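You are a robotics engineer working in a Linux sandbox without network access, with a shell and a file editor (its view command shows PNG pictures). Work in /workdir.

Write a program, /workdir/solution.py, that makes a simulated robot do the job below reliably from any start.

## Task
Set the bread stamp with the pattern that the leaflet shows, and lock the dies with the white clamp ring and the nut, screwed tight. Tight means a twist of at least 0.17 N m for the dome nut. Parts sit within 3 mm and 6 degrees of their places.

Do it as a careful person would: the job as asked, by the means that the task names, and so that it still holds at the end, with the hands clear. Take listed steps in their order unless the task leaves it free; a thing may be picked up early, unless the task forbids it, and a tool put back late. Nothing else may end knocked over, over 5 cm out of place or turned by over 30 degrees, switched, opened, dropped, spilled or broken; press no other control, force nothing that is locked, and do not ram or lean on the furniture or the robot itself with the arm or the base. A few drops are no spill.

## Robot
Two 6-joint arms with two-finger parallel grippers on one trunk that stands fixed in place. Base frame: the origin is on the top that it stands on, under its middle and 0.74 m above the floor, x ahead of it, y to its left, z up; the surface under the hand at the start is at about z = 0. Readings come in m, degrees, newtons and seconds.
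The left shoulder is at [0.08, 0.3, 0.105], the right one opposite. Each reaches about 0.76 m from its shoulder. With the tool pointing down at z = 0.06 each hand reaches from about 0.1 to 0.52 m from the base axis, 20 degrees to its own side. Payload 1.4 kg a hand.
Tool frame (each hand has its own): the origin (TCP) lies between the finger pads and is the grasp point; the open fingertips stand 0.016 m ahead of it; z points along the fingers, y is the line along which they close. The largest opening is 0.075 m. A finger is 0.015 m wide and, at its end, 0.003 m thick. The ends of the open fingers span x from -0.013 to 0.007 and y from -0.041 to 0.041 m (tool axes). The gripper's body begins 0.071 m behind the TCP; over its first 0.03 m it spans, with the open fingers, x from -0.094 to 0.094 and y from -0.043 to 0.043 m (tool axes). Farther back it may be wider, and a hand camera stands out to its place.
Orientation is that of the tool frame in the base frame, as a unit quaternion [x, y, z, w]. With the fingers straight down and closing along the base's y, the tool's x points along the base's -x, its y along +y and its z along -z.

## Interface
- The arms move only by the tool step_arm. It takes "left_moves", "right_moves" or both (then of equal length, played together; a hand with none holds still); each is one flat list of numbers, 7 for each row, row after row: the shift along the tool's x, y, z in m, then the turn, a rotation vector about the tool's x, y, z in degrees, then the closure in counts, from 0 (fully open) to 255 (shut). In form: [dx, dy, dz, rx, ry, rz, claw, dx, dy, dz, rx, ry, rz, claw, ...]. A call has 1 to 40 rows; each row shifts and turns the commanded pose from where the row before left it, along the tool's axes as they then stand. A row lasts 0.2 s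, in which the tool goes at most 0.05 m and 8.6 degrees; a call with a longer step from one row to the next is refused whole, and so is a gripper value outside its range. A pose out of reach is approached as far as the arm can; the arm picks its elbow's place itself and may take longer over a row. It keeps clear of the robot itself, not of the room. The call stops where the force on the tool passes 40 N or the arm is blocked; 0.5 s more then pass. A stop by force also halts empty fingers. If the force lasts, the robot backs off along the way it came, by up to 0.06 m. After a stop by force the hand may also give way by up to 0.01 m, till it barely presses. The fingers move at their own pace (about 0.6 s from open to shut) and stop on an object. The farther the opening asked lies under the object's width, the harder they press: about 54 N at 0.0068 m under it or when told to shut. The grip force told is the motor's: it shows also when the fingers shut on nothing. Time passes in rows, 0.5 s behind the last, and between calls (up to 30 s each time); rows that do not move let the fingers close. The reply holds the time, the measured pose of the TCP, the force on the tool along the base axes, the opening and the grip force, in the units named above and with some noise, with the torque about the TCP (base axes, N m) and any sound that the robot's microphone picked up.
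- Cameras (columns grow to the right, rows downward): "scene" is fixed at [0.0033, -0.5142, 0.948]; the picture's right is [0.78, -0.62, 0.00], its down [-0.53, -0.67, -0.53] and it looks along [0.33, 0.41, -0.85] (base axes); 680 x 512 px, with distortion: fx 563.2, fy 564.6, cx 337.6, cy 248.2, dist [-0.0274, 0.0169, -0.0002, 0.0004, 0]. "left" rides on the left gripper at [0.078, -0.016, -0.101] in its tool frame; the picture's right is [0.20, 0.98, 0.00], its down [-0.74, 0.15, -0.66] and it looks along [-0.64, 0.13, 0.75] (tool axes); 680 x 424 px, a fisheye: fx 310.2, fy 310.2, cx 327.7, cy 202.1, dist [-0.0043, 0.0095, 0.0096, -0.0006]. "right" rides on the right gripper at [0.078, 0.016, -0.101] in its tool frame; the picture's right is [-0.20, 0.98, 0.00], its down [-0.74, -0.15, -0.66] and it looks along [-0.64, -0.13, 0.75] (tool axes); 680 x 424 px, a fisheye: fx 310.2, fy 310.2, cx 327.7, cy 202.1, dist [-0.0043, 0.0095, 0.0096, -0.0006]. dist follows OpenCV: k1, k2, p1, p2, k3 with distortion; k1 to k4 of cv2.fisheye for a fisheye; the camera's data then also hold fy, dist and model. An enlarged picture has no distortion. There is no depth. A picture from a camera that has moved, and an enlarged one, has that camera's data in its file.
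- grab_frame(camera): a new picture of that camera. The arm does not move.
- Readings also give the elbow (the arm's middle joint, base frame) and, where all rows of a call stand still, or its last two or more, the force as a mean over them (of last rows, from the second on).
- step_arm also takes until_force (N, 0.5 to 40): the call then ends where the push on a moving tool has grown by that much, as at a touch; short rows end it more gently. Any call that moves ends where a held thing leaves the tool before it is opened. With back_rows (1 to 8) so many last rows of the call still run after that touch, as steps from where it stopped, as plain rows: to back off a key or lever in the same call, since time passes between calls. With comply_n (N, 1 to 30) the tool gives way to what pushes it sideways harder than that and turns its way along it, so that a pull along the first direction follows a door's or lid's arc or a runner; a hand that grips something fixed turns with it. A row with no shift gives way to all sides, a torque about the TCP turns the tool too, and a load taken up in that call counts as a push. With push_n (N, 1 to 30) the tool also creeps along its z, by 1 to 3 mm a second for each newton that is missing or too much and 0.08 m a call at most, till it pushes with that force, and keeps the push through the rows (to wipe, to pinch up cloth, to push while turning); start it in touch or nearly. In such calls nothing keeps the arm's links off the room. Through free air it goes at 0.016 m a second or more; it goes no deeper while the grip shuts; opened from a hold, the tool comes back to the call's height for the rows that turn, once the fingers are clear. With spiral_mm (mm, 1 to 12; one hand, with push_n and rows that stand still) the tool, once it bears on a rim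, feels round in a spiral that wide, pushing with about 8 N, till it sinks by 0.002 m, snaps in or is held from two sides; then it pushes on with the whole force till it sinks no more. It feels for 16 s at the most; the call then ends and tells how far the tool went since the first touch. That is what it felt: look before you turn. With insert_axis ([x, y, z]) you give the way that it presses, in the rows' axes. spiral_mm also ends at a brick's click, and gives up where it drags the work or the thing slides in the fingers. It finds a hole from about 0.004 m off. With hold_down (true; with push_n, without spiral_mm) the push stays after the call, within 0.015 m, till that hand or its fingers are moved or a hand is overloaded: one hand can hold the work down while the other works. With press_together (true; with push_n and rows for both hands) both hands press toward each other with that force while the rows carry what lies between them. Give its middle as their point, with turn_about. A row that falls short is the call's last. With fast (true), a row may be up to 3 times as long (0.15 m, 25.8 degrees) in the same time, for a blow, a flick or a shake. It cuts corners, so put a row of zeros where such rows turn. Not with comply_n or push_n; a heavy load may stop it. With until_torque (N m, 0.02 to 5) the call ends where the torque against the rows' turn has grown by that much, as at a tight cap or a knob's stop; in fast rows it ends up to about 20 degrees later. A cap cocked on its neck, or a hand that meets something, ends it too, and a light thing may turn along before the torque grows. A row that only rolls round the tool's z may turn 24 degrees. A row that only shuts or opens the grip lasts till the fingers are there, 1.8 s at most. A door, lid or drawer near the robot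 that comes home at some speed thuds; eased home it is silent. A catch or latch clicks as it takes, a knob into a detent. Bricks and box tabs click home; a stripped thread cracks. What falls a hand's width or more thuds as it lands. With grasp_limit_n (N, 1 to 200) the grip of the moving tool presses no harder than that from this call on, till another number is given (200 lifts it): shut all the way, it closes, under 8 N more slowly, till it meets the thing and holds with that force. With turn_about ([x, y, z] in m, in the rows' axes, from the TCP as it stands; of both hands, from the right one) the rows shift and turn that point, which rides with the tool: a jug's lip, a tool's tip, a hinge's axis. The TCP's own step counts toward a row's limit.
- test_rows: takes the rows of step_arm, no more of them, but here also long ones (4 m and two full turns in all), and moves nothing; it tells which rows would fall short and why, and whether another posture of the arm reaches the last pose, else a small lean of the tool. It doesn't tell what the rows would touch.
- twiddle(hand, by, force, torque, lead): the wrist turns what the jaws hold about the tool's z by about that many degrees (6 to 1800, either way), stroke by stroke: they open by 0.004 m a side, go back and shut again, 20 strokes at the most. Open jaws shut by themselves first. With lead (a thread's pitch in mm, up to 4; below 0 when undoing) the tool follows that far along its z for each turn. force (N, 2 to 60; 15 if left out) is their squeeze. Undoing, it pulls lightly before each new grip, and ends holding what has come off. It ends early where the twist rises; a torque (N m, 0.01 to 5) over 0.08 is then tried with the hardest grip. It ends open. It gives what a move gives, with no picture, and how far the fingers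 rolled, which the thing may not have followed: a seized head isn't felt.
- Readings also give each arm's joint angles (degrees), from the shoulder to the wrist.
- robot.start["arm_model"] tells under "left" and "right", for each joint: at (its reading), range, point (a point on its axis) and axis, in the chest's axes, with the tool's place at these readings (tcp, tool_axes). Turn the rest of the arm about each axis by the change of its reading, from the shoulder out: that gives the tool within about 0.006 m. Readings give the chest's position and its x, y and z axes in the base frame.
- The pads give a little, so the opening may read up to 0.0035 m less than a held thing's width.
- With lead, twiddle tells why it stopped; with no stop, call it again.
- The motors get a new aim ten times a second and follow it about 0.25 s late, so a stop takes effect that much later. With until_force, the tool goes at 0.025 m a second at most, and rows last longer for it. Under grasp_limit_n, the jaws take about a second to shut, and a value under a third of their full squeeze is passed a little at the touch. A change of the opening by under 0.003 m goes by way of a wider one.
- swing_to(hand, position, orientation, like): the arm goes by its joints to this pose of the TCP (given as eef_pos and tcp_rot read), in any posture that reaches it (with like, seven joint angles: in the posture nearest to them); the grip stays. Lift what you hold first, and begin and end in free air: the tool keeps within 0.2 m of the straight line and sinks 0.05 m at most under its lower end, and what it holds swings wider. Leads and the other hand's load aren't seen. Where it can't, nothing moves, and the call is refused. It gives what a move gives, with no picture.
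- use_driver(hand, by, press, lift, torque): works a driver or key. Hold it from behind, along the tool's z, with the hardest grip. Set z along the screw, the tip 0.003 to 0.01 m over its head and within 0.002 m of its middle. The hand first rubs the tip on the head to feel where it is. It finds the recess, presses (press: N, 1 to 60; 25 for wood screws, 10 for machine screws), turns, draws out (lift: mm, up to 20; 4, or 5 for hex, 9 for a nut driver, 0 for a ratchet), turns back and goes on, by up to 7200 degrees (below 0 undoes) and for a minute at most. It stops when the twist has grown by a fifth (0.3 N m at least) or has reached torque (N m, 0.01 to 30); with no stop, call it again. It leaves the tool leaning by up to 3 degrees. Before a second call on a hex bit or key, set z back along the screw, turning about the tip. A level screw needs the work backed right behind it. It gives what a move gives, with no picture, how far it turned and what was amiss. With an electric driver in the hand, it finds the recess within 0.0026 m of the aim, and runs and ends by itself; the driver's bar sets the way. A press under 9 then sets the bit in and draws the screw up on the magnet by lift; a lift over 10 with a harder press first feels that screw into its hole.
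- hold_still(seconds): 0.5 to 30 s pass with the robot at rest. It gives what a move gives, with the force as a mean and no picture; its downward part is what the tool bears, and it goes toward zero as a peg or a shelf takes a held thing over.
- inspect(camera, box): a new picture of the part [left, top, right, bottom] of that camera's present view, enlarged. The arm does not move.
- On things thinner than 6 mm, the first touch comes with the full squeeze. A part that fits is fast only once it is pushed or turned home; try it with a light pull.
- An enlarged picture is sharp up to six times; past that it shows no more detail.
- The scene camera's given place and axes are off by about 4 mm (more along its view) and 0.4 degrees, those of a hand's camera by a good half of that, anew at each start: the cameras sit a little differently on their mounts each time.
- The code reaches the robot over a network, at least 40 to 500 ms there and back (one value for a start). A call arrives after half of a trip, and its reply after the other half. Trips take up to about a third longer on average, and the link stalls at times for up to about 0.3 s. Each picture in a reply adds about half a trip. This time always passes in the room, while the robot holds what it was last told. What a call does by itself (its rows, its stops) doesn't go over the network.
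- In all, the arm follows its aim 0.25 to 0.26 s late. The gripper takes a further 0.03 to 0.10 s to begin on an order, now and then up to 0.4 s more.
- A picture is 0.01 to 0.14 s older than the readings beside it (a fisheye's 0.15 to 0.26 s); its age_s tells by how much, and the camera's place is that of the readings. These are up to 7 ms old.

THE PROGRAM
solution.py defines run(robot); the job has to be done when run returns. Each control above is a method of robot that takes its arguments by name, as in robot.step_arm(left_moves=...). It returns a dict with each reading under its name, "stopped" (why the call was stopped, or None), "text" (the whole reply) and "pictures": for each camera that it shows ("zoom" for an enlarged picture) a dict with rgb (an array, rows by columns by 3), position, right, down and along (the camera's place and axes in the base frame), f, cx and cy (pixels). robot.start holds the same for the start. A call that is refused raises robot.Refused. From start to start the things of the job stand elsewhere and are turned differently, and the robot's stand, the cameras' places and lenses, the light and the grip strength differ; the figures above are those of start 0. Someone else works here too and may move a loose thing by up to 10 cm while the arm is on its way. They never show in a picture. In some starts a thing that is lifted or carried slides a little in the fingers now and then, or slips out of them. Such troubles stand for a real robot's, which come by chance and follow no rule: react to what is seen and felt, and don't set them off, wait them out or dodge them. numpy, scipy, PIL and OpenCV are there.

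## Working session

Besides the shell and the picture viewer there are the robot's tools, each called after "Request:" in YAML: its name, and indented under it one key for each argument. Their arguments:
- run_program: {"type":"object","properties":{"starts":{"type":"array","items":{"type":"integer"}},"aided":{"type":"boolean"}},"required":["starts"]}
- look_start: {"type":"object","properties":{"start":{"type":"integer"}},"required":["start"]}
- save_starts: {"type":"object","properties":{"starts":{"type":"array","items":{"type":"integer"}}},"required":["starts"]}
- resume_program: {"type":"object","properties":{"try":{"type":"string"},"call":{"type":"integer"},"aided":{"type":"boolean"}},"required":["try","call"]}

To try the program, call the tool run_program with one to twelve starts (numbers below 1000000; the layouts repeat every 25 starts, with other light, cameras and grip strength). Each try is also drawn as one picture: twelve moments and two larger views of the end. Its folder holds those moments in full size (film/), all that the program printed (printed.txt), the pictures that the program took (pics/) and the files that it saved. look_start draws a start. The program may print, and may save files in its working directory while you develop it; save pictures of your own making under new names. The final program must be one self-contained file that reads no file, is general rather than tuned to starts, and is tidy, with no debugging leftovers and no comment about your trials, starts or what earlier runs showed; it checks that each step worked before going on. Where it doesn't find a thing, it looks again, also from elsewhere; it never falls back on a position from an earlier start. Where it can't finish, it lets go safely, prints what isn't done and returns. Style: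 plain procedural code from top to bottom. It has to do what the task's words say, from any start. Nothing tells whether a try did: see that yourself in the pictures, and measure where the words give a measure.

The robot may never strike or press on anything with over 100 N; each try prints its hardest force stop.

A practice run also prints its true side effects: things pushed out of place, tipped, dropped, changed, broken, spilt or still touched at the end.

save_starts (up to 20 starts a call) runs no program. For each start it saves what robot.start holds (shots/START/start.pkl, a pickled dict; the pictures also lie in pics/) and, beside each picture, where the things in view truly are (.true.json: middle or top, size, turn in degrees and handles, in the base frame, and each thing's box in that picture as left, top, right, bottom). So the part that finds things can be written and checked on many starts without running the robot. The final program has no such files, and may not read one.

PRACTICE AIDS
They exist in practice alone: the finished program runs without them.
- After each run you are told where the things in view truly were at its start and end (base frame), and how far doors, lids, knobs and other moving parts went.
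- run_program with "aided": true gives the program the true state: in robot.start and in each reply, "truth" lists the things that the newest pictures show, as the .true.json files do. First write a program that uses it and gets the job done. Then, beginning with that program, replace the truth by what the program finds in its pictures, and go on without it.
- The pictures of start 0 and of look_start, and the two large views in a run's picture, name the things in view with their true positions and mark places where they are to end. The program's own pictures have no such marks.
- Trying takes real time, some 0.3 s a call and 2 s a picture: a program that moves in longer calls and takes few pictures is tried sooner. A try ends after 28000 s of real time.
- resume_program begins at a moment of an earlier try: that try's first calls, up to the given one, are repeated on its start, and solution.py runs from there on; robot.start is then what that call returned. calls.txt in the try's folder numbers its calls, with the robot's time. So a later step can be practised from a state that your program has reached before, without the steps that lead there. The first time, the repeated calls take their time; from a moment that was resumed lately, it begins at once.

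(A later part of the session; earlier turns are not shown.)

```bash
cd /workdir && ls . src dev && wc -l src/*.py && cat src/10_base.py src/20_shape_tools.py src/25_shapes.py
```

```text
.:
__pycache__
build.sh
dev
pics
runs
shots
solution.py
src
start0

dev:
a.jpg
a.png
a8.py
a8b.py
a8c.py
a9.py
b.jpg
col.py
e1.py
e2.py
e3.py
e4.py
e5.py
e6.py
e7.py
e8.py
e9.py
ed.py
ex.py
f1.py
f2.py
g1.py
g2.py
g3.py
geo.py
k1.py
kin.py
l.sh
leaf0.py
leaflet.png
lib.py
m.py
m0.jpg
m1.jpg
m2.jpg
m3.jpg
mont.py
n1.py
obs_head.pkl
obs_obj.pkl
p1.py
p2.py
p3.py
p4.py
par.py
reach.py
s1.py
t1.py
trace.py

src:
10_base.py
20_shape_tools.py
25_shapes.py
30_fit.py
40_arm.py
50_motion.py
55_look.py
60_survey.py
70_plan.py
80_work.py
90_run.py
   70 src/10_base.py
   37 src/20_shape_tools.py
   69 src/25_shapes.py
  195 src/30_fit.py
  201 src/40_arm.py
  126 src/50_motion.py
  211 src/55_look.py
  286 src/60_survey.py
  131 src/70_plan.py
  243 src/80_work.py
   60 src/90_run.py
 1629 total
import cv2
import numpy as np
from scipy.optimize import least_squares
from scipy.spatial import ConvexHull
from scipy.spatial.distance import cdist
from scipy.spatial.transform import Rotation

MM = 0.001
inv = np.linalg.inv
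norm = np.linalg.norm


# ---------------------------------------------------------------- poses (4 x 4 matrices, angles in degrees)

def pose(rotation=np.eye(3), position=(0, 0, 0)):
    T = np.eye(4)
    T[:3, :3], T[:3, 3] = rotation, position
    return T


def shift(x, y, z):
    return pose(position=(x, y, z))


def turn(x, y, z):
    return pose(cv2.Rodrigues(np.radians([float(x), float(y), float(z)]))[0])


def spin(axis, degrees):
    """Turns about x, y or z (axis 0, 1 or 2), one for each of the angles."""
    T = np.zeros(np.shape(degrees) + (4, 4)) + np.eye(4)
    i, j, a = (axis + 1) % 3, (axis + 2) % 3, np.radians(degrees)
    T[..., i, i], T[..., j, j], T[..., j, i], T[..., i, j] = np.cos(a), np.cos(a), np.sin(a), -np.sin(a)
    return T


def turn_of(T):
    return Rotation.from_matrix(T[..., :3, :3]).as_rotvec(degrees=True)


def turn_onto(a, b):
    """The shortest turn that takes direction a to direction b."""
    axis = np.cross(a, b)
    return turn(*axis / (norm(axis) + 1e-12) * np.degrees(np.arctan2(norm(axis), np.dot(a, b))))


def apply(T, points):
    return np.asarray(points, float) @ T[:3, :3].T + T[:3, 3]


def unit(v):
    return v / (norm(v, axis=-1, keepdims=True) + 1e-12)


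def wrap(angle, period=360):
    return (angle + period / 2) % period - period / 2


def bearing(v):
    return np.degrees(np.arctan2(v[1], v[0]))


def tilt_of(T):
    return np.degrees(np.arccos(np.clip(T[..., 2, 2], -1, 1)))


def ramp(x, zero, one):
    return np.clip((x - zero) / (one - zero), 0, 1)


# ---------------------------------------------------------------- shapes of the things (given in mm)

def circle(radius, count, inner=None, x=0):
    """A regular polygon; with inner, every second corner lies at that radius."""
    a = np.arange(count) * 2 * np.pi / count
    r = np.where(np.arange(count) % 2, inner or radius, radius)
    return np.c_[x + r * np.cos(a), r * np.sin(a)]


def rectangle(x, y):
    return np.array([[x, y], [-x, y], [-x, -y], [x, -y]], float)


def level(outline, z):
    return np.c_[outline, np.full(len(outline), z)] * MM


def loop(points):
    return np.stack([points, np.roll(points, -1, 0)], 1)


def solid(low, high, slack=0.15):
    """A body between two outlines. It hides what lies behind its hull, less the slack."""
    planes = np.unique(np.round(ConvexHull(np.r_[low, high]).equations, 6), axis=0)
    planes[:, 3] += np.where(abs(planes[:, 2]) > 0.99, 0.1, slack) * MM
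    return dict(low=low, high=high, planes=planes)


def prism(outline, bottom, top, slack=0.15):
    return solid(level(outline, bottom), level(outline, top), slack)


def piece(colour, solids, edges=(), domes=()):
    """A shape is a list of such pieces. A dome is given as the map that makes it out of a ball of radius 1."""
    return dict(colour=colour, solids=solids, edges=np.concatenate([np.zeros((0, 2, 3)), *edges]), domes=domes)


def placed(shape, T):
    """The same shape, given in another frame."""
    back = inv(T)
    return [dict(part, edges=apply(T, part["edges"]), domes=[T @ dome for dome in part["domes"]],
                 solids=[dict(low=apply(T, body["low"]), high=apply(T, body["high"]), planes=body["planes"] @ back)
                         for body in part["solids"]]) for part in shape]


def die_shape(colour, boss, top=19.54, slack=0.15, marks=()):
    """A wedge with a raised motif. The origin lies under the motif; x points away from the wedge's tip."""
    a = np.radians(np.linspace(-27.77, 27.77, 7))
    wedge = np.r_[[[12.11, -4.65]], 50 * np.c_[np.cos(a), np.sin(a)], [[12.11, 4.65]]] - [MOTIF_RADIUS / MM, 0]
    outlines = [(wedge, 0), (wedge, 8.43), (boss, 8.28), (boss, top), *((mark, top) for mark in marks)]
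    return [piece(colour, [prism(wedge, 0, 8.43), prism(boss, 8.43, top, slack)],
                  [loop(level(*outline)) for outline in outlines])]


def sunk(shape):
    """The shape without the edges of its underside, which a pocket hides."""
    return [dict(part, edges=part["edges"][part["edges"][:, 0, 2] > 0]) for part in shape]


def head_shape():
    """The origin lies on the stud's axis, level with the pockets' floor; x points through a pocket."""
    circles = [(56, 72, 8), (56, 72, -8.91), (51.6, 72, 8), (10.29, 24, 8.53)]
    rib = MM * np.array([[[13, 0, 5.36], [46, 0, 5.36]], [[15, 1.56, 3.94], [44, 1.56, 3.94]],
                         [[15, -1.56, 3.94], [44, -1.56, 3.94]]])
    edges = [loop(level(circle(radius, count), z)) for radius, count, z in circles]
    edges += [apply(spin(2, 30 + 60 * k), rib) for k in range(6)]
    return [piece("brown", [prism(circle(56, 72), -8.91, 0), prism(circle(11.58, 24), 0, 7.3)], edges),
            piece("steel", [prism(circle(2.98, 24), 8.53, 28.63)], [loop(level(circle(2.09, 12), STUD_TOP / MM))])]


def clamp_shape():
    rim = circle(20, 32, 19.23)
    return [piece("white", [prism(rim[::2], 0, 8.98, 0.6)],
                  [loop(level(rim, 0)), loop(level(rim, 8.98)), loop(level(circle(4.28, 16), 9.58))])]


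def nut_shape():
    knurl = circle(12, 40, 11.27)
    dome = shift(0, 0, 15.43 * MM) @ pose(np.diag([11.05, 11.05, 4.9]) * MM)
    return [piece("brass", [prism(knurl[::2], 4.5, 15.43, 0.7)],
                  [loop(level(knurl, 4.5)), loop(level(knurl, 15.43))], [dome])]


def finger_shape(width):
    """Both fingers, in the tool's frame."""
    sections = [MM * np.array([[front, inner, z], [front, outer, z], [back, outer_back, z], [back, inner, z]])
                for z, front, back, inner, outer, outer_back in FINGER_SECTIONS]
    shape = []
    for side in (1, -1):
        tip, middle, root = ((section + [0, width / 2, 0]) * [1, side, 1] for section in sections)
        shape.append(piece("grey", [solid(tip, middle), solid(middle, root)], [loop(tip)]))
    return shape


HEAD_HEIGHT = 74.5 * MM
STUD_TOP = 29.53 * MM
MOTIF_RADIUS = 35.4 * MM
FINGER_SECTIONS = [(16, 6, -6.25, 0, 2.83, 2.5), (-10, 5.92, -28.3, 0.67, 7.46, 6), (-50, 9, -64.4, 3.2, 27.6, 20)]
LEAF_OUTLINE = np.sign(circle(1, 16)) * abs(circle(1, 16)) ** [1, 1.44] * [12.1, 7.05]
SHAPES = {"leaf die": die_shape("green", LEAF_OUTLINE),
          "sun die": die_shape("yellow", circle(10.42, 16, 7.91), slack=2),
          "ring die": die_shape("red", circle(9.63, 32), top=18.82, marks=[circle(5.52, 24)]),
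          "block die": die_shape("blue", rectangle(7, 7)),
          "clamp ring": clamp_shape(), "nut": nut_shape(), "head": head_shape()}
```

```bash
cd /workdir && cat src/30_fit.py src/40_arm.py
```

```text
# ---------------------------------------------------------------- fitting a shape to a picture

HUES = {"red": (-15, 13), "brown": (17, 33), "yellow": (36, 66), "brass": (33, 62), "green": (78, 140),
        "blue": (195, 240)}


def make_view(picture, grey):
    """A picture with its colour cast taken out, and the camera's pose as reported."""
    raw = cv2.GaussianBlur(picture["rgb"].astype(np.float32), (0, 0), 0.7)
    burnt = ramp(raw.min(2, keepdims=True), 200, 250)
    rgb = (raw / (grey + burnt * (1 - grey))).astype(np.float32)
    axes = np.array([picture["right"], picture["down"], picture["along"]]).T
    return dict(picture, rgb=rgb, hsv=cv2.cvtColor(cv2.GaussianBlur(rgb, (0, 0), 0.7) / 255, cv2.COLOR_RGB2HSV),
                pose=pose(Rotation.from_matrix(axes).as_matrix(), picture["position"]))


def project(view, points):
    """Pixels of points that are given in the camera's frame."""
    x, y, z = np.moveaxis(np.asarray(points, float), -1, 0)
    k = view.get("dist", (0, 0, 0, 0))
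    if view.get("model") == "fisheye":
        r = np.hypot(x, y) + 1e-12
        a = np.minimum(np.arctan2(r, z), 1.5)
        scale = a * (1 + k[0] * a ** 2 + k[1] * a ** 4 + k[2] * a ** 6 + k[3] * a ** 8) / r
    else:
        z = np.maximum(z, 1e-3)
        r2 = np.minimum((x * x + y * y) / (z * z), 3)
        scale = (1 + k[0] * r2 + k[1] * r2 * r2) / z
    return np.stack([view["cx"] + view["f"] * x * scale, view["cy"] + view.get("fy", view["f"]) * y * scale], -1)


def in_picture(view, pixels, border=3):
    return ((pixels >= border) & (pixels < np.array(view["rgb"].shape[1::-1]) - border - 1)).all(-1)


def sample(image, pixels):
    pixels = np.clip(pixels, -1e4, 1e4).astype(np.float32)
    return cv2.remap(image, pixels[..., 0], pixels[..., 1], cv2.INTER_LINEAR, borderMode=cv2.BORDER_REPLICATE)


def likeness(view, colour):
    """How much each pixel looks like that colour, from 0 to 1."""
    if colour not in view:
        hue, saturation, value = np.moveaxis(view["hsv"], -1, 0)
        if colour in HUES:
            low, high = HUES[colour]
            like = ramp(abs(wrap(hue - (low + high) / 2)) - (high - low) / 2, 3, -1)
            like = like * ramp(saturation, 0.12, 0.24) * ramp(value, 0.04, 0.1)
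        else:
            like = ramp(saturation, 0.36, 0.22)
            if colour == "white":
                like = like * ramp(value, 0.2, 0.95)
        view[colour] = like.astype(np.float32)
    return view[colour]


def hidden(points, shape, T, grow=0.0):
    """Which points (camera frame) lie behind the shape that stands at T."""
    back = inv(T)
    local = apply(back, points)
    rays, lengths = unit(back[:3, 3] - local), norm(points, axis=1, keepdims=True)
    result = np.zeros(len(points), bool)
    for body in (body for part in shape for body in part["solids"]):
        normals, offsets = body["planes"][:, :3], body["planes"][:, 3] - grow
        slope = rays @ normals.T + 1e-12
        cut = -(local @ normals.T + offsets) / slope
        result |= np.where(slope > 0, cut, lengths).min(1) > np.where(slope < 0, cut, 0).max(1).clip(0.2 * MM)
    for dome in (inv(dome) for part in shape for dome in part["domes"]):
        starts, ways = apply(dome, local), unit(rays @ dome[:3, :3].T)
        result |= norm(starts - (starts * ways).sum(1, keepdims=True).clip(None, 0) * ways, axis=1) < 0.98
    return result


def dome_outline(dome, eye):
    return apply(dome @ turn_onto((0, 0, 1), unit(apply(inv(dome), eye))), level(circle(1 / MM, 32), 0))


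def silhouette(view, shape, T, scale=1.0):
    mask = np.zeros([int(n * scale) for n in view["rgb"].shape[:2]], np.uint8)
    bodies = [[body["low"], body["high"]] for part in shape for body in part["solids"]]
    for ends in bodies + [[dome_outline(dome, inv(T)[:3, 3])] * 2 for part in shape for dome in part["domes"]]:
        pixels = (project(view, apply(T, ends)) + 0.5) * scale - 0.5
        low, high = np.round(np.clip(pixels, -4000, 4000) * 8).astype(np.int32)
        for face in [low, high, *np.stack([low, high, np.roll(high, 1, 0), np.roll(low, 1, 0)], 1)]:
            cv2.fillPoly(mask, [face], 1, shift=3)
    return mask


def edge_points(view, shape, T, blockers, spacing):
    """Points on the visible edges (shape frame), the edges' directions, and which piece each belongs to."""
    eye = inv(T)[:3, 3]
    segments, owner = [], []
    for index, part in enumerate(shape):
        found = [part["edges"], *(loop(dome_outline(dome, eye)) for dome in part["domes"])]
        for body in part["solids"]:
            low, high = body["low"], body["high"]
            facing = (np.cross(np.roll(low, -1, 0) - low, high - low) * (eye - low)).sum(1) > 0
            found.append(np.stack([low, high], 1)[facing != np.roll(facing, 1)])
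        segments.append(np.concatenate(found))
        owner.append(np.full(len(segments[-1]), index))
    segments, owner = np.concatenate(segments), np.concatenate(owner)
    ends = project(view, apply(T, segments))
    run = np.r_[0, np.cumsum(norm(ends[:, 1] - ends[:, 0], axis=1).clip(1e-3, 2000))]
    index, share = np.divmod(np.interp(np.arange(spacing / 2, run[-1], spacing), run, np.arange(len(run))), 1)
    index = index.astype(int)
    along = segments[index, 1] - segments[index, 0]
    points = segments[index, 0] + along * share[:, None]
    seen = apply(T, points)
    keep = in_picture(view, project(view, seen)) & ~hidden(seen, shape, T)
    if "open" in view and len(seen):
        keep &= sample(view["open"], project(view, seen)[None])[0] > 0.5
    for other, place, grow in blockers:
        keep &= ~hidden(seen, other, place, grow)
    return points[keep], unit(along[keep]), owner[index][keep]


def edge_matches(view, shape, T, points, along, owner, reach):
    """Across each edge point: the normal, and the offsets and weights of the picture's four likeliest edges."""
    pixels = project(view, apply(T, points))
    tangent = unit(project(view, apply(T, points + along * 1e-4)) - pixels)
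    normal = np.c_[tangent[:, 1], -tangent[:, 0]]
    steps = np.arange(-reach - 4, reach + 5.0)
    line = pixels[:, None] + normal[:, None] * steps[:, None]
    profile = sum(sample(view["rgb"], line + k * tangent[:, None]) for k in (-1.5, 0, 1.5)) / 3
    change = norm(profile[:, 2:] - profile[:, :-2], axis=2) / (profile[:, 1:-1].mean(2) + 60)
    before, middle, after = change[:, 2:-4], change[:, 3:-3], change[:, 4:-2]
    weight = np.sqrt(ramp(middle, 0.025, 0.2)) * (middle >= before) * (middle > after)
    for index, part in enumerate(shape):
        mine = owner == index
        if part["colour"] in HUES and mine.any():
            like = sample(likeness(view, part["colour"]), line[mine])
            maybe = np.maximum(like, ramp(profile[mine].max(2), 215, 250)).clip(0.3 if part["domes"] else 0.1)
            covered = sample(silhouette(view, [part], T), line[mine][:, [reach + 1, reach + 7]]) > 0
            for side, cut in enumerate((slice(1, -7), slice(7, -1))):
                weight[mine] *= np.where(covered[:, side, None], maybe[:, cut], 1 - 0.6 * like[:, cut])
    weight *= in_picture(view, line[:, 4:-4])
    offset = steps[4:-4] + 0.5 * (before - after) / np.minimum(before - 2 * middle + after, -1e-6)
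    best = np.argsort(-weight, axis=1)[:, :4]
    return normal, np.take_along_axis(offset, best, 1), np.take_along_axis(weight, best, 1)


def fit(view, shape, T, blockers=(), spread=(0.01, 3.0), reaches=(24, 12, 5, 3)):
    """Refine the pose T (camera frame) on the picture's edges.

    spread tells how far T may be off (m, degrees). Returns the pose and the share of its edges that were found.
    """
    first, random, share = T, np.random.default_rng(0), 0.0
    scale = np.repeat([spread[0], np.radians(spread[1])], 3)
    for reach in reaches:
        points, along, owner = edge_points(view, shape, T, blockers, 9 if reach > 6 else 4)
        if len(points) < 20:
            return T, 0.0
        normal, offset, weight = edge_matches(view, shape, T, points, along, owner, reach)
        seen = apply(T, points)
        pull = view["f"] / seen[:, 2:] * np.c_[normal, -(normal * seen[:, :2]).sum(1) / seen[:, 2]]
        J = np.c_[pull, np.cross(seen - T[:3, 3], pull)] * scale
        prior = np.r_[first[:3, 3] - T[:3, 3], np.radians(turn_of(first @ inv(T)))] / scale
        x = np.zeros((40 if reach > 6 else 1, 6))
        scatter = np.linalg.cholesky(inv(J.T @ J / len(J) / (0.25 * reach) ** 2 + np.eye(6)))
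        x[1:] = random.normal(size=(len(x) - 1, 6)) @ scatter.T
        for width in np.geomspace(0.3 * reach + 0.6, 0.06 * reach + 0.9, 8):
            miss = offset - (x @ J.T)[:, :, None]
            trust = weight / (1 + (miss / width) ** 2) ** 2
            pick = trust.argmax(2)[:, :, None]
            trust, miss = (np.take_along_axis(a, pick, 2)[:, :, 0] for a in (trust, miss))
            stiff = 8 * width ** 2
            system = (trust[:, None] * J.T) @ J + stiff * np.eye(6)
            x += np.linalg.solve(system, ((trust * miss) @ J + stiff * (prior - x))[:, :, None])[:, :, 0]
        best = np.argmax(trust.sum(1) - 0.5 * ((x - prior) ** 2).sum(1))
        step, share = x[best] * scale, np.mean(ramp(trust[best], 0, 0.25))
        T = pose(turn(*np.degrees(step[3:]))[:3, :3] @ T[:3, :3], T[:3, 3] + step[:3])
    return T, share


def align(view, shape, guesses, blockers, reach):
    """Slide each guessed pose across the picture, by up to reach (m), onto the shape's colour. Best first."""
    scale = 0.25
    free = np.ones_like(silhouette(view, [], None, scale), np.float32)
    for other, place, _ in blockers:
        free[silhouette(view, other, place, scale) > 0] = 0
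    like = cv2.resize(likeness(view, shape[0]["colour"]), free.shape[::-1], interpolation=cv2.INTER_AREA)
    pad = int(np.clip(reach * view["f"] * scale / max(guesses[0][2, 3], 0.05), 2, 120))
    like, free = np.pad(like * free, pad), np.pad(free, pad)
    results = []
    for T in guesses:
        inside = silhouette(view, shape, T, scale).astype(np.float32)
        band = cv2.dilate(inside, np.ones((3, 3)), iterations=2 + int(0.06 * np.sqrt(inside.sum()))) - inside
        means = [(cv2.matchTemplate(like, m, cv2.TM_CCORR) + rest * 0.15 * m.sum())
                 / (cv2.matchTemplate(free, m, cv2.TM_CCORR) + 0.15 * m.sum() + 1) for m, rest in ((inside, 0), (band, 0.5))]
        _, score, _, at = cv2.minMaxLoc(means[0] - means[1])
        moved = T[:3, 3] + np.r_[np.array(at) - pad, 0] * T[2, 3] / (view["f"] * scale)
        results.append((score, pose(T[:3, :3], unit(moved) * norm(T[:3, 3]))))
    return [T for _, T in sorted(results, key=lambda result: -result[0])]


# ---------------------------------------------------------------- the arms' geometry

LOWEST = np.array([-140, -60, 27, -86.3, -75, -116])
HIGHEST = np.array([140, 115, 168, 86.3, 75, 116])
RESERVE = 1.4  # degrees between these limits and the joints' ends
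FRICTION = np.array([0.09, 0.3, 0.08, 0.45, 0.42, 0.52])  # degrees by which each joint stays behind its aim
FLANGE = spin(1, 180) @ shift(0.044, 0, 0.1663)
SHOULDER = np.eye(6)[1]


def links(foot, q):
    """Poses of the upper arm, the forearm, the wrist and the tool, for one or many sets of joint angles."""
    q = np.moveaxis(q, -1, 0)
    upper = shift(*foot) @ spin(2, q[0]) @ shift(0.02, 0, 0) @ spin(1, q[1])
    fore = upper @ shift(0, 0, 0.264) @ spin(1, q[2])
    wrist = fore @ shift(-0.06, 0, 0.245) @ spin(1, q[3] - 180) @ shift(0, 0, -0.074)
    return upper, fore, wrist, wrist @ spin(0, -q[4]) @ spin(2, -q[5]) @ FLANGE


def solve(foot, T):
    """Joint angles for one or many tool poses. Out of reach, the elbow comes out straight, beyond its limit."""
    upper, fore, kink = 0.264, np.hypot(0.245, 0.06), np.arctan2(0.06, 0.245)
    wrist = T @ inv(FLANGE)
    x, y, z = np.moveaxis(wrist[..., :3, 3] - foot, -1, 0)
    swing = np.arctan2(y, x)
    R = np.moveaxis(spin(2, -np.degrees(swing)) @ wrist, (-2, -1), (0, 1))
    pitch = np.arctan2(R[0, 2], R[2, 2])
    out, up = np.hypot(x, y) - 0.02 + 0.074 * np.sin(pitch), z + 0.074 * np.cos(pitch)
    bend = np.arccos(np.clip((out ** 2 + up ** 2 - upper ** 2 - fore ** 2) / (2 * upper * fore), -1, 1))
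    lean = np.arctan2(out, up) - np.arctan2(fore * np.sin(bend), upper + fore * np.cos(bend))
    return np.degrees(np.stack([swing, lean, bend + kink, pitch + np.pi - lean - bend - kink,
                                np.arcsin(np.clip(R[1, 2], -1, 1)), -np.arctan2(R[1, 0], R[1, 1])], -1))


def tool_at(arm, q):
    """Where the tool truly is at these readings, as far as the arm's error is known."""
    return links(arm["foot"] + arm["error"][6:] * MM, q + arm["error"][:6])[3]


def joints_for(arm, T):
    return solve(arm["foot"] + arm["error"][6:] * MM, T) - arm["error"][:6]


def joint_room(q):
    return np.minimum(q - LOWEST, HIGHEST - q).min(-1)


def posture(arm, T):
    """Like joints_for, but where a joint would pass its limit, the tool leans a little instead."""
    q = joints_for(arm, T)
    for _ in range(5):
        leaning = tool_at(arm, q.clip(LOWEST, HIGHEST))
        leaning[..., :3, 3] = T[..., :3, 3]
        q = joints_for(arm, leaning)
    return q.clip(LOWEST, HIGHEST)


def raised(arm, q, height):
    """The posture with the tool that much higher, by the shoulder alone: the other joints' friction stays out."""
    lever = norm(tool_at(arm, q)[..., :2, 3] - arm["foot"][:2], axis=-1, keepdims=True) - 0.02
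    return q - SHOULDER * np.degrees(height / lever)


def error_at_home(arm):
    return (tool_at(arm, arm["home"]) - links(arm["foot"], arm["home"])[3])[:3, 3]


def calibrate(arm):
    """Fit the joints' zeros and the foot's place to all sightings of things that stand level at a known height."""
    q, seen, place, weight = (np.array(column) for column in zip(*arm["sightings"]))
    usual = np.array([0.7, 0.7, 0.7, 3, 2, 2, 30, 30, 12])

    def misfit(error):
        trial = dict(arm, error=error)
        T = tool_at(trial, q) @ arm["mount"] @ seen
        off = np.c_[(T - place)[:, :3, 3] / MM, turn_of(T @ inv(place))]
        return np.r_[(off * weight).ravel(), error_at_home(trial) / MM / [20, 20, 8], error / usual]

    arm["error"] = least_squares(misfit, arm["error"], loss="soft_l1", f_scale=2, x_scale=usual, max_nfev=20).x


# ---------------------------------------------------------------- keeping clear

LINK_BALLS = 13  # so many of an arm's balls come before those of its hand


def balls(start, end, radius, count):
    """A chain of balls, given in mm: rows of x, y, z and radius."""
    return np.c_[np.linspace(start, end, count), np.full(count, radius)] * MM


def finger_balls(width):
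    half, chains = width / 2 / MM, []
    for side in (1, -1):
        for tip, middle, root in ((4.5, 2, 0), (-4.5, -25, -68)):
            chains.append(balls((tip, side * (half + 1.5), 14.5), (middle, side * (half + 4), -10), 1.5, 5))
            chains[-1][:, 3] = np.linspace(1.5, 5, 5) * MM
            chains.append(balls((middle, side * (half + 4), -10), (root, side * (half + 19), -62), 0, 4)[1:])
            chains[-1][:, 3] = np.linspace(10, 22, 3) * MM
    return np.concatenate(chains)


def arm_balls(arm, q, width, load=()):
    """Balls that enclose the arm, for each of the postures: centres and radii."""
    camera = apply(arm["mount"], [0, 0, -0.015]) / MM
    hand = [balls((-70, y, -85), (-8, y, -85), 25, 3) for y in (-28, 28)]
    hand += [balls((-44, 0, -115), (-44, 0, -190), 38, 3), balls((0, 0, -125), camera, 15, 5)]
    chains = [balls((0, 0, 60), (0, 0, 264), 48, 5), balls((-55, 0, 20), (-60, 0, 245), 42, 6),
              balls((70, 0, 0), (70, 0, 25), 44, 2), np.concatenate([*hand, finger_balls(width), *load])]
    frames = links(arm["foot"] + arm["error"][6:] * MM, np.atleast_2d(q) + arm["error"][:6])
    centres = [chain[:, :3] @ T[:, :3, :3].transpose(0, 2, 1) + T[:, None, :3, 3] for T, chain in zip(frames, chains)]
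    return np.concatenate(centres, 1), np.concatenate(chains)[:, 3]


def corners(shape):
    return np.concatenate([body[end] for part in shape for body in part["solids"] for end in ("low", "high")])


def surroundings(job, ignore=None):
    """Shapes and poses of all that stands on the table."""
    found = [(MAST, np.eye(4))]
    if job["head"] is not None:
        found += [(SHAPES["head"][1:], job["head"]), (STAND, job["head"])]
    if job["leaflet"] is not None:
        found.append((LEAFLET_AND_WALL, job["leaflet"]))
    return found + [(SHAPES[part["kind"]], part["pose"]) for part in job["parts"]
                    if part is not ignore and part["state"] != "held"]


def gap_to(things, centres, radii, enough=0.05):
    """For each set of balls, the least gap to any of the things."""
    gaps = np.full(centres.shape[:2], enough)
    radii = np.broadcast_to(radii, gaps.shape)
    for shape, T in things:
        local = apply(inv(T), centres)
        for body in (body for part in shape for body in part["solids"]):
            ends = np.r_[body["low"], body["high"]]
            rough = norm(local - local.clip(ends.min(0), ends.max(0)), axis=2)
            near = rough - radii < enough
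            fine = (local[near] @ body["planes"][:, :3].T + body["planes"][:, 3]).max(1)
            gaps[near] = np.minimum(gaps[near], np.where(rough[near] > 0, np.maximum(fine, rough[near]), fine) - radii[near])
    return gaps.min(1)


def clearance(job, arm, q, width, ignore=None, load=()):
    """For each posture, the least gap between the arm and the table, the things on it and the other arm."""
    centres, radii = arm_balls(arm, q, width, load)
    gap = np.minimum(gap_to(surroundings(job, ignore), centres, radii), (centres[..., 2] - radii).min(1))
    hand, size = centres[:, LINK_BALLS:], radii[LINK_BALLS:]
    for other in job["arms"]:
        column = hand - other["foot"]
        column[..., 2] = column[..., 2].clip(0)
        gap = np.minimum(gap, (norm(column, axis=2) - size).min(1) - 0.065)
        if other is not arm:
            theirs, their_radii = arm_balls(other, other["q"], other["width"])
            big, their_big = radii > 0.02, their_radii > 0.004
            apart = cdist(centres[:, big].reshape(-1, 3), theirs[0, their_big]) - their_radii[their_big]
            gap = np.minimum(gap, (apart.min(1).reshape(len(centres), -1) - radii[big]).min(1) - 0.03)
    return gap


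def along(stops, step):
    """Postures on straight lines through the stops, without the first; no joint changes by more than step."""
    legs = [np.linspace(a, b, 2 + int(abs(b - a).max() / step))[1:] for a, b in zip(stops, stops[1:])]
    return np.concatenate(legs)


def find_way(job, arm, goal):
    """Stops of a short way to the goal that keeps clear of everything, or None."""
    start, load, random = arm["q"], [], np.random.default_rng(0)
    if arm["held"] is not None:
        points = apply(arm["grip"], hull_of(arm["held"]["kind"]))
        load = [np.c_[points, np.zeros(len(points))]]
    at_start, at_goal = clearance(job, arm, [start, goal], arm["width"], load=load) - 2 * MM
    ways = [[start, raised(arm, start, a), raised(arm, goal, b), goal]
            for a in (0, 0.03, 0.07, 0.12) for b in (0, 0.03, 0.07, 0.12)]
    for _ in range(300):
        first, last = raised(arm, start, random.uniform(0, 0.1)), raised(arm, goal, random.uniform(0, 0.1))
        aside = random.normal(size=6) * [12, 15, 20, 20, 15, 20] - 15 * SHOULDER
        ways.append([start, first + aside * random.uniform() ** 3, (first + last) / 2 + aside,
                     last + aside * random.uniform() ** 3, goal])
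    ways = [way for way in ways if joint_room(np.array(way)).min() >= min(0, joint_room(start), joint_room(goal))]
    ways.sort(key=lambda way: norm(np.diff(way, axis=0) * [1, 1, 1, 0.6, 0.5, 0.3], axis=1).sum())
    for margin in (0.025, 0.012):
        for way in ways:
            path = along(way, 2.5)
            gone = np.cumsum(norm(np.diff(tool_at(arm, np.r_[[start], path])[:, :3, 3], axis=0), axis=1))
            needed = np.minimum(at_start + 0.25 * gone, at_goal + 0.25 * (gone[-1] - gone)).clip(None, margin)
            if all((clearance(job, arm, path[::every], arm["width"], load=load) >= needed[::every]).all()
                   for every in (5, 1)):
                return way
    return None


MAST = [piece("grey", [prism(circle(50, 12), 0, 70), prism(circle(30, 12), 70, 1000)])]
STAND = [piece("grey", [prism(rectangle(67, 67), -74.5, -56), prism(rectangle(20, 20), -74.5, -9),
                        prism(circle(56, 24), -9, 7.5)])]
LEAFLET_AND_WALL = [piece("grey", [solid(level(rectangle(220, 105), 0), level(rectangle(220, 28) + [0, 77], 272)),
                                   prism(rectangle(2000, 50) + [0, 150], 0, 1000)])]
```

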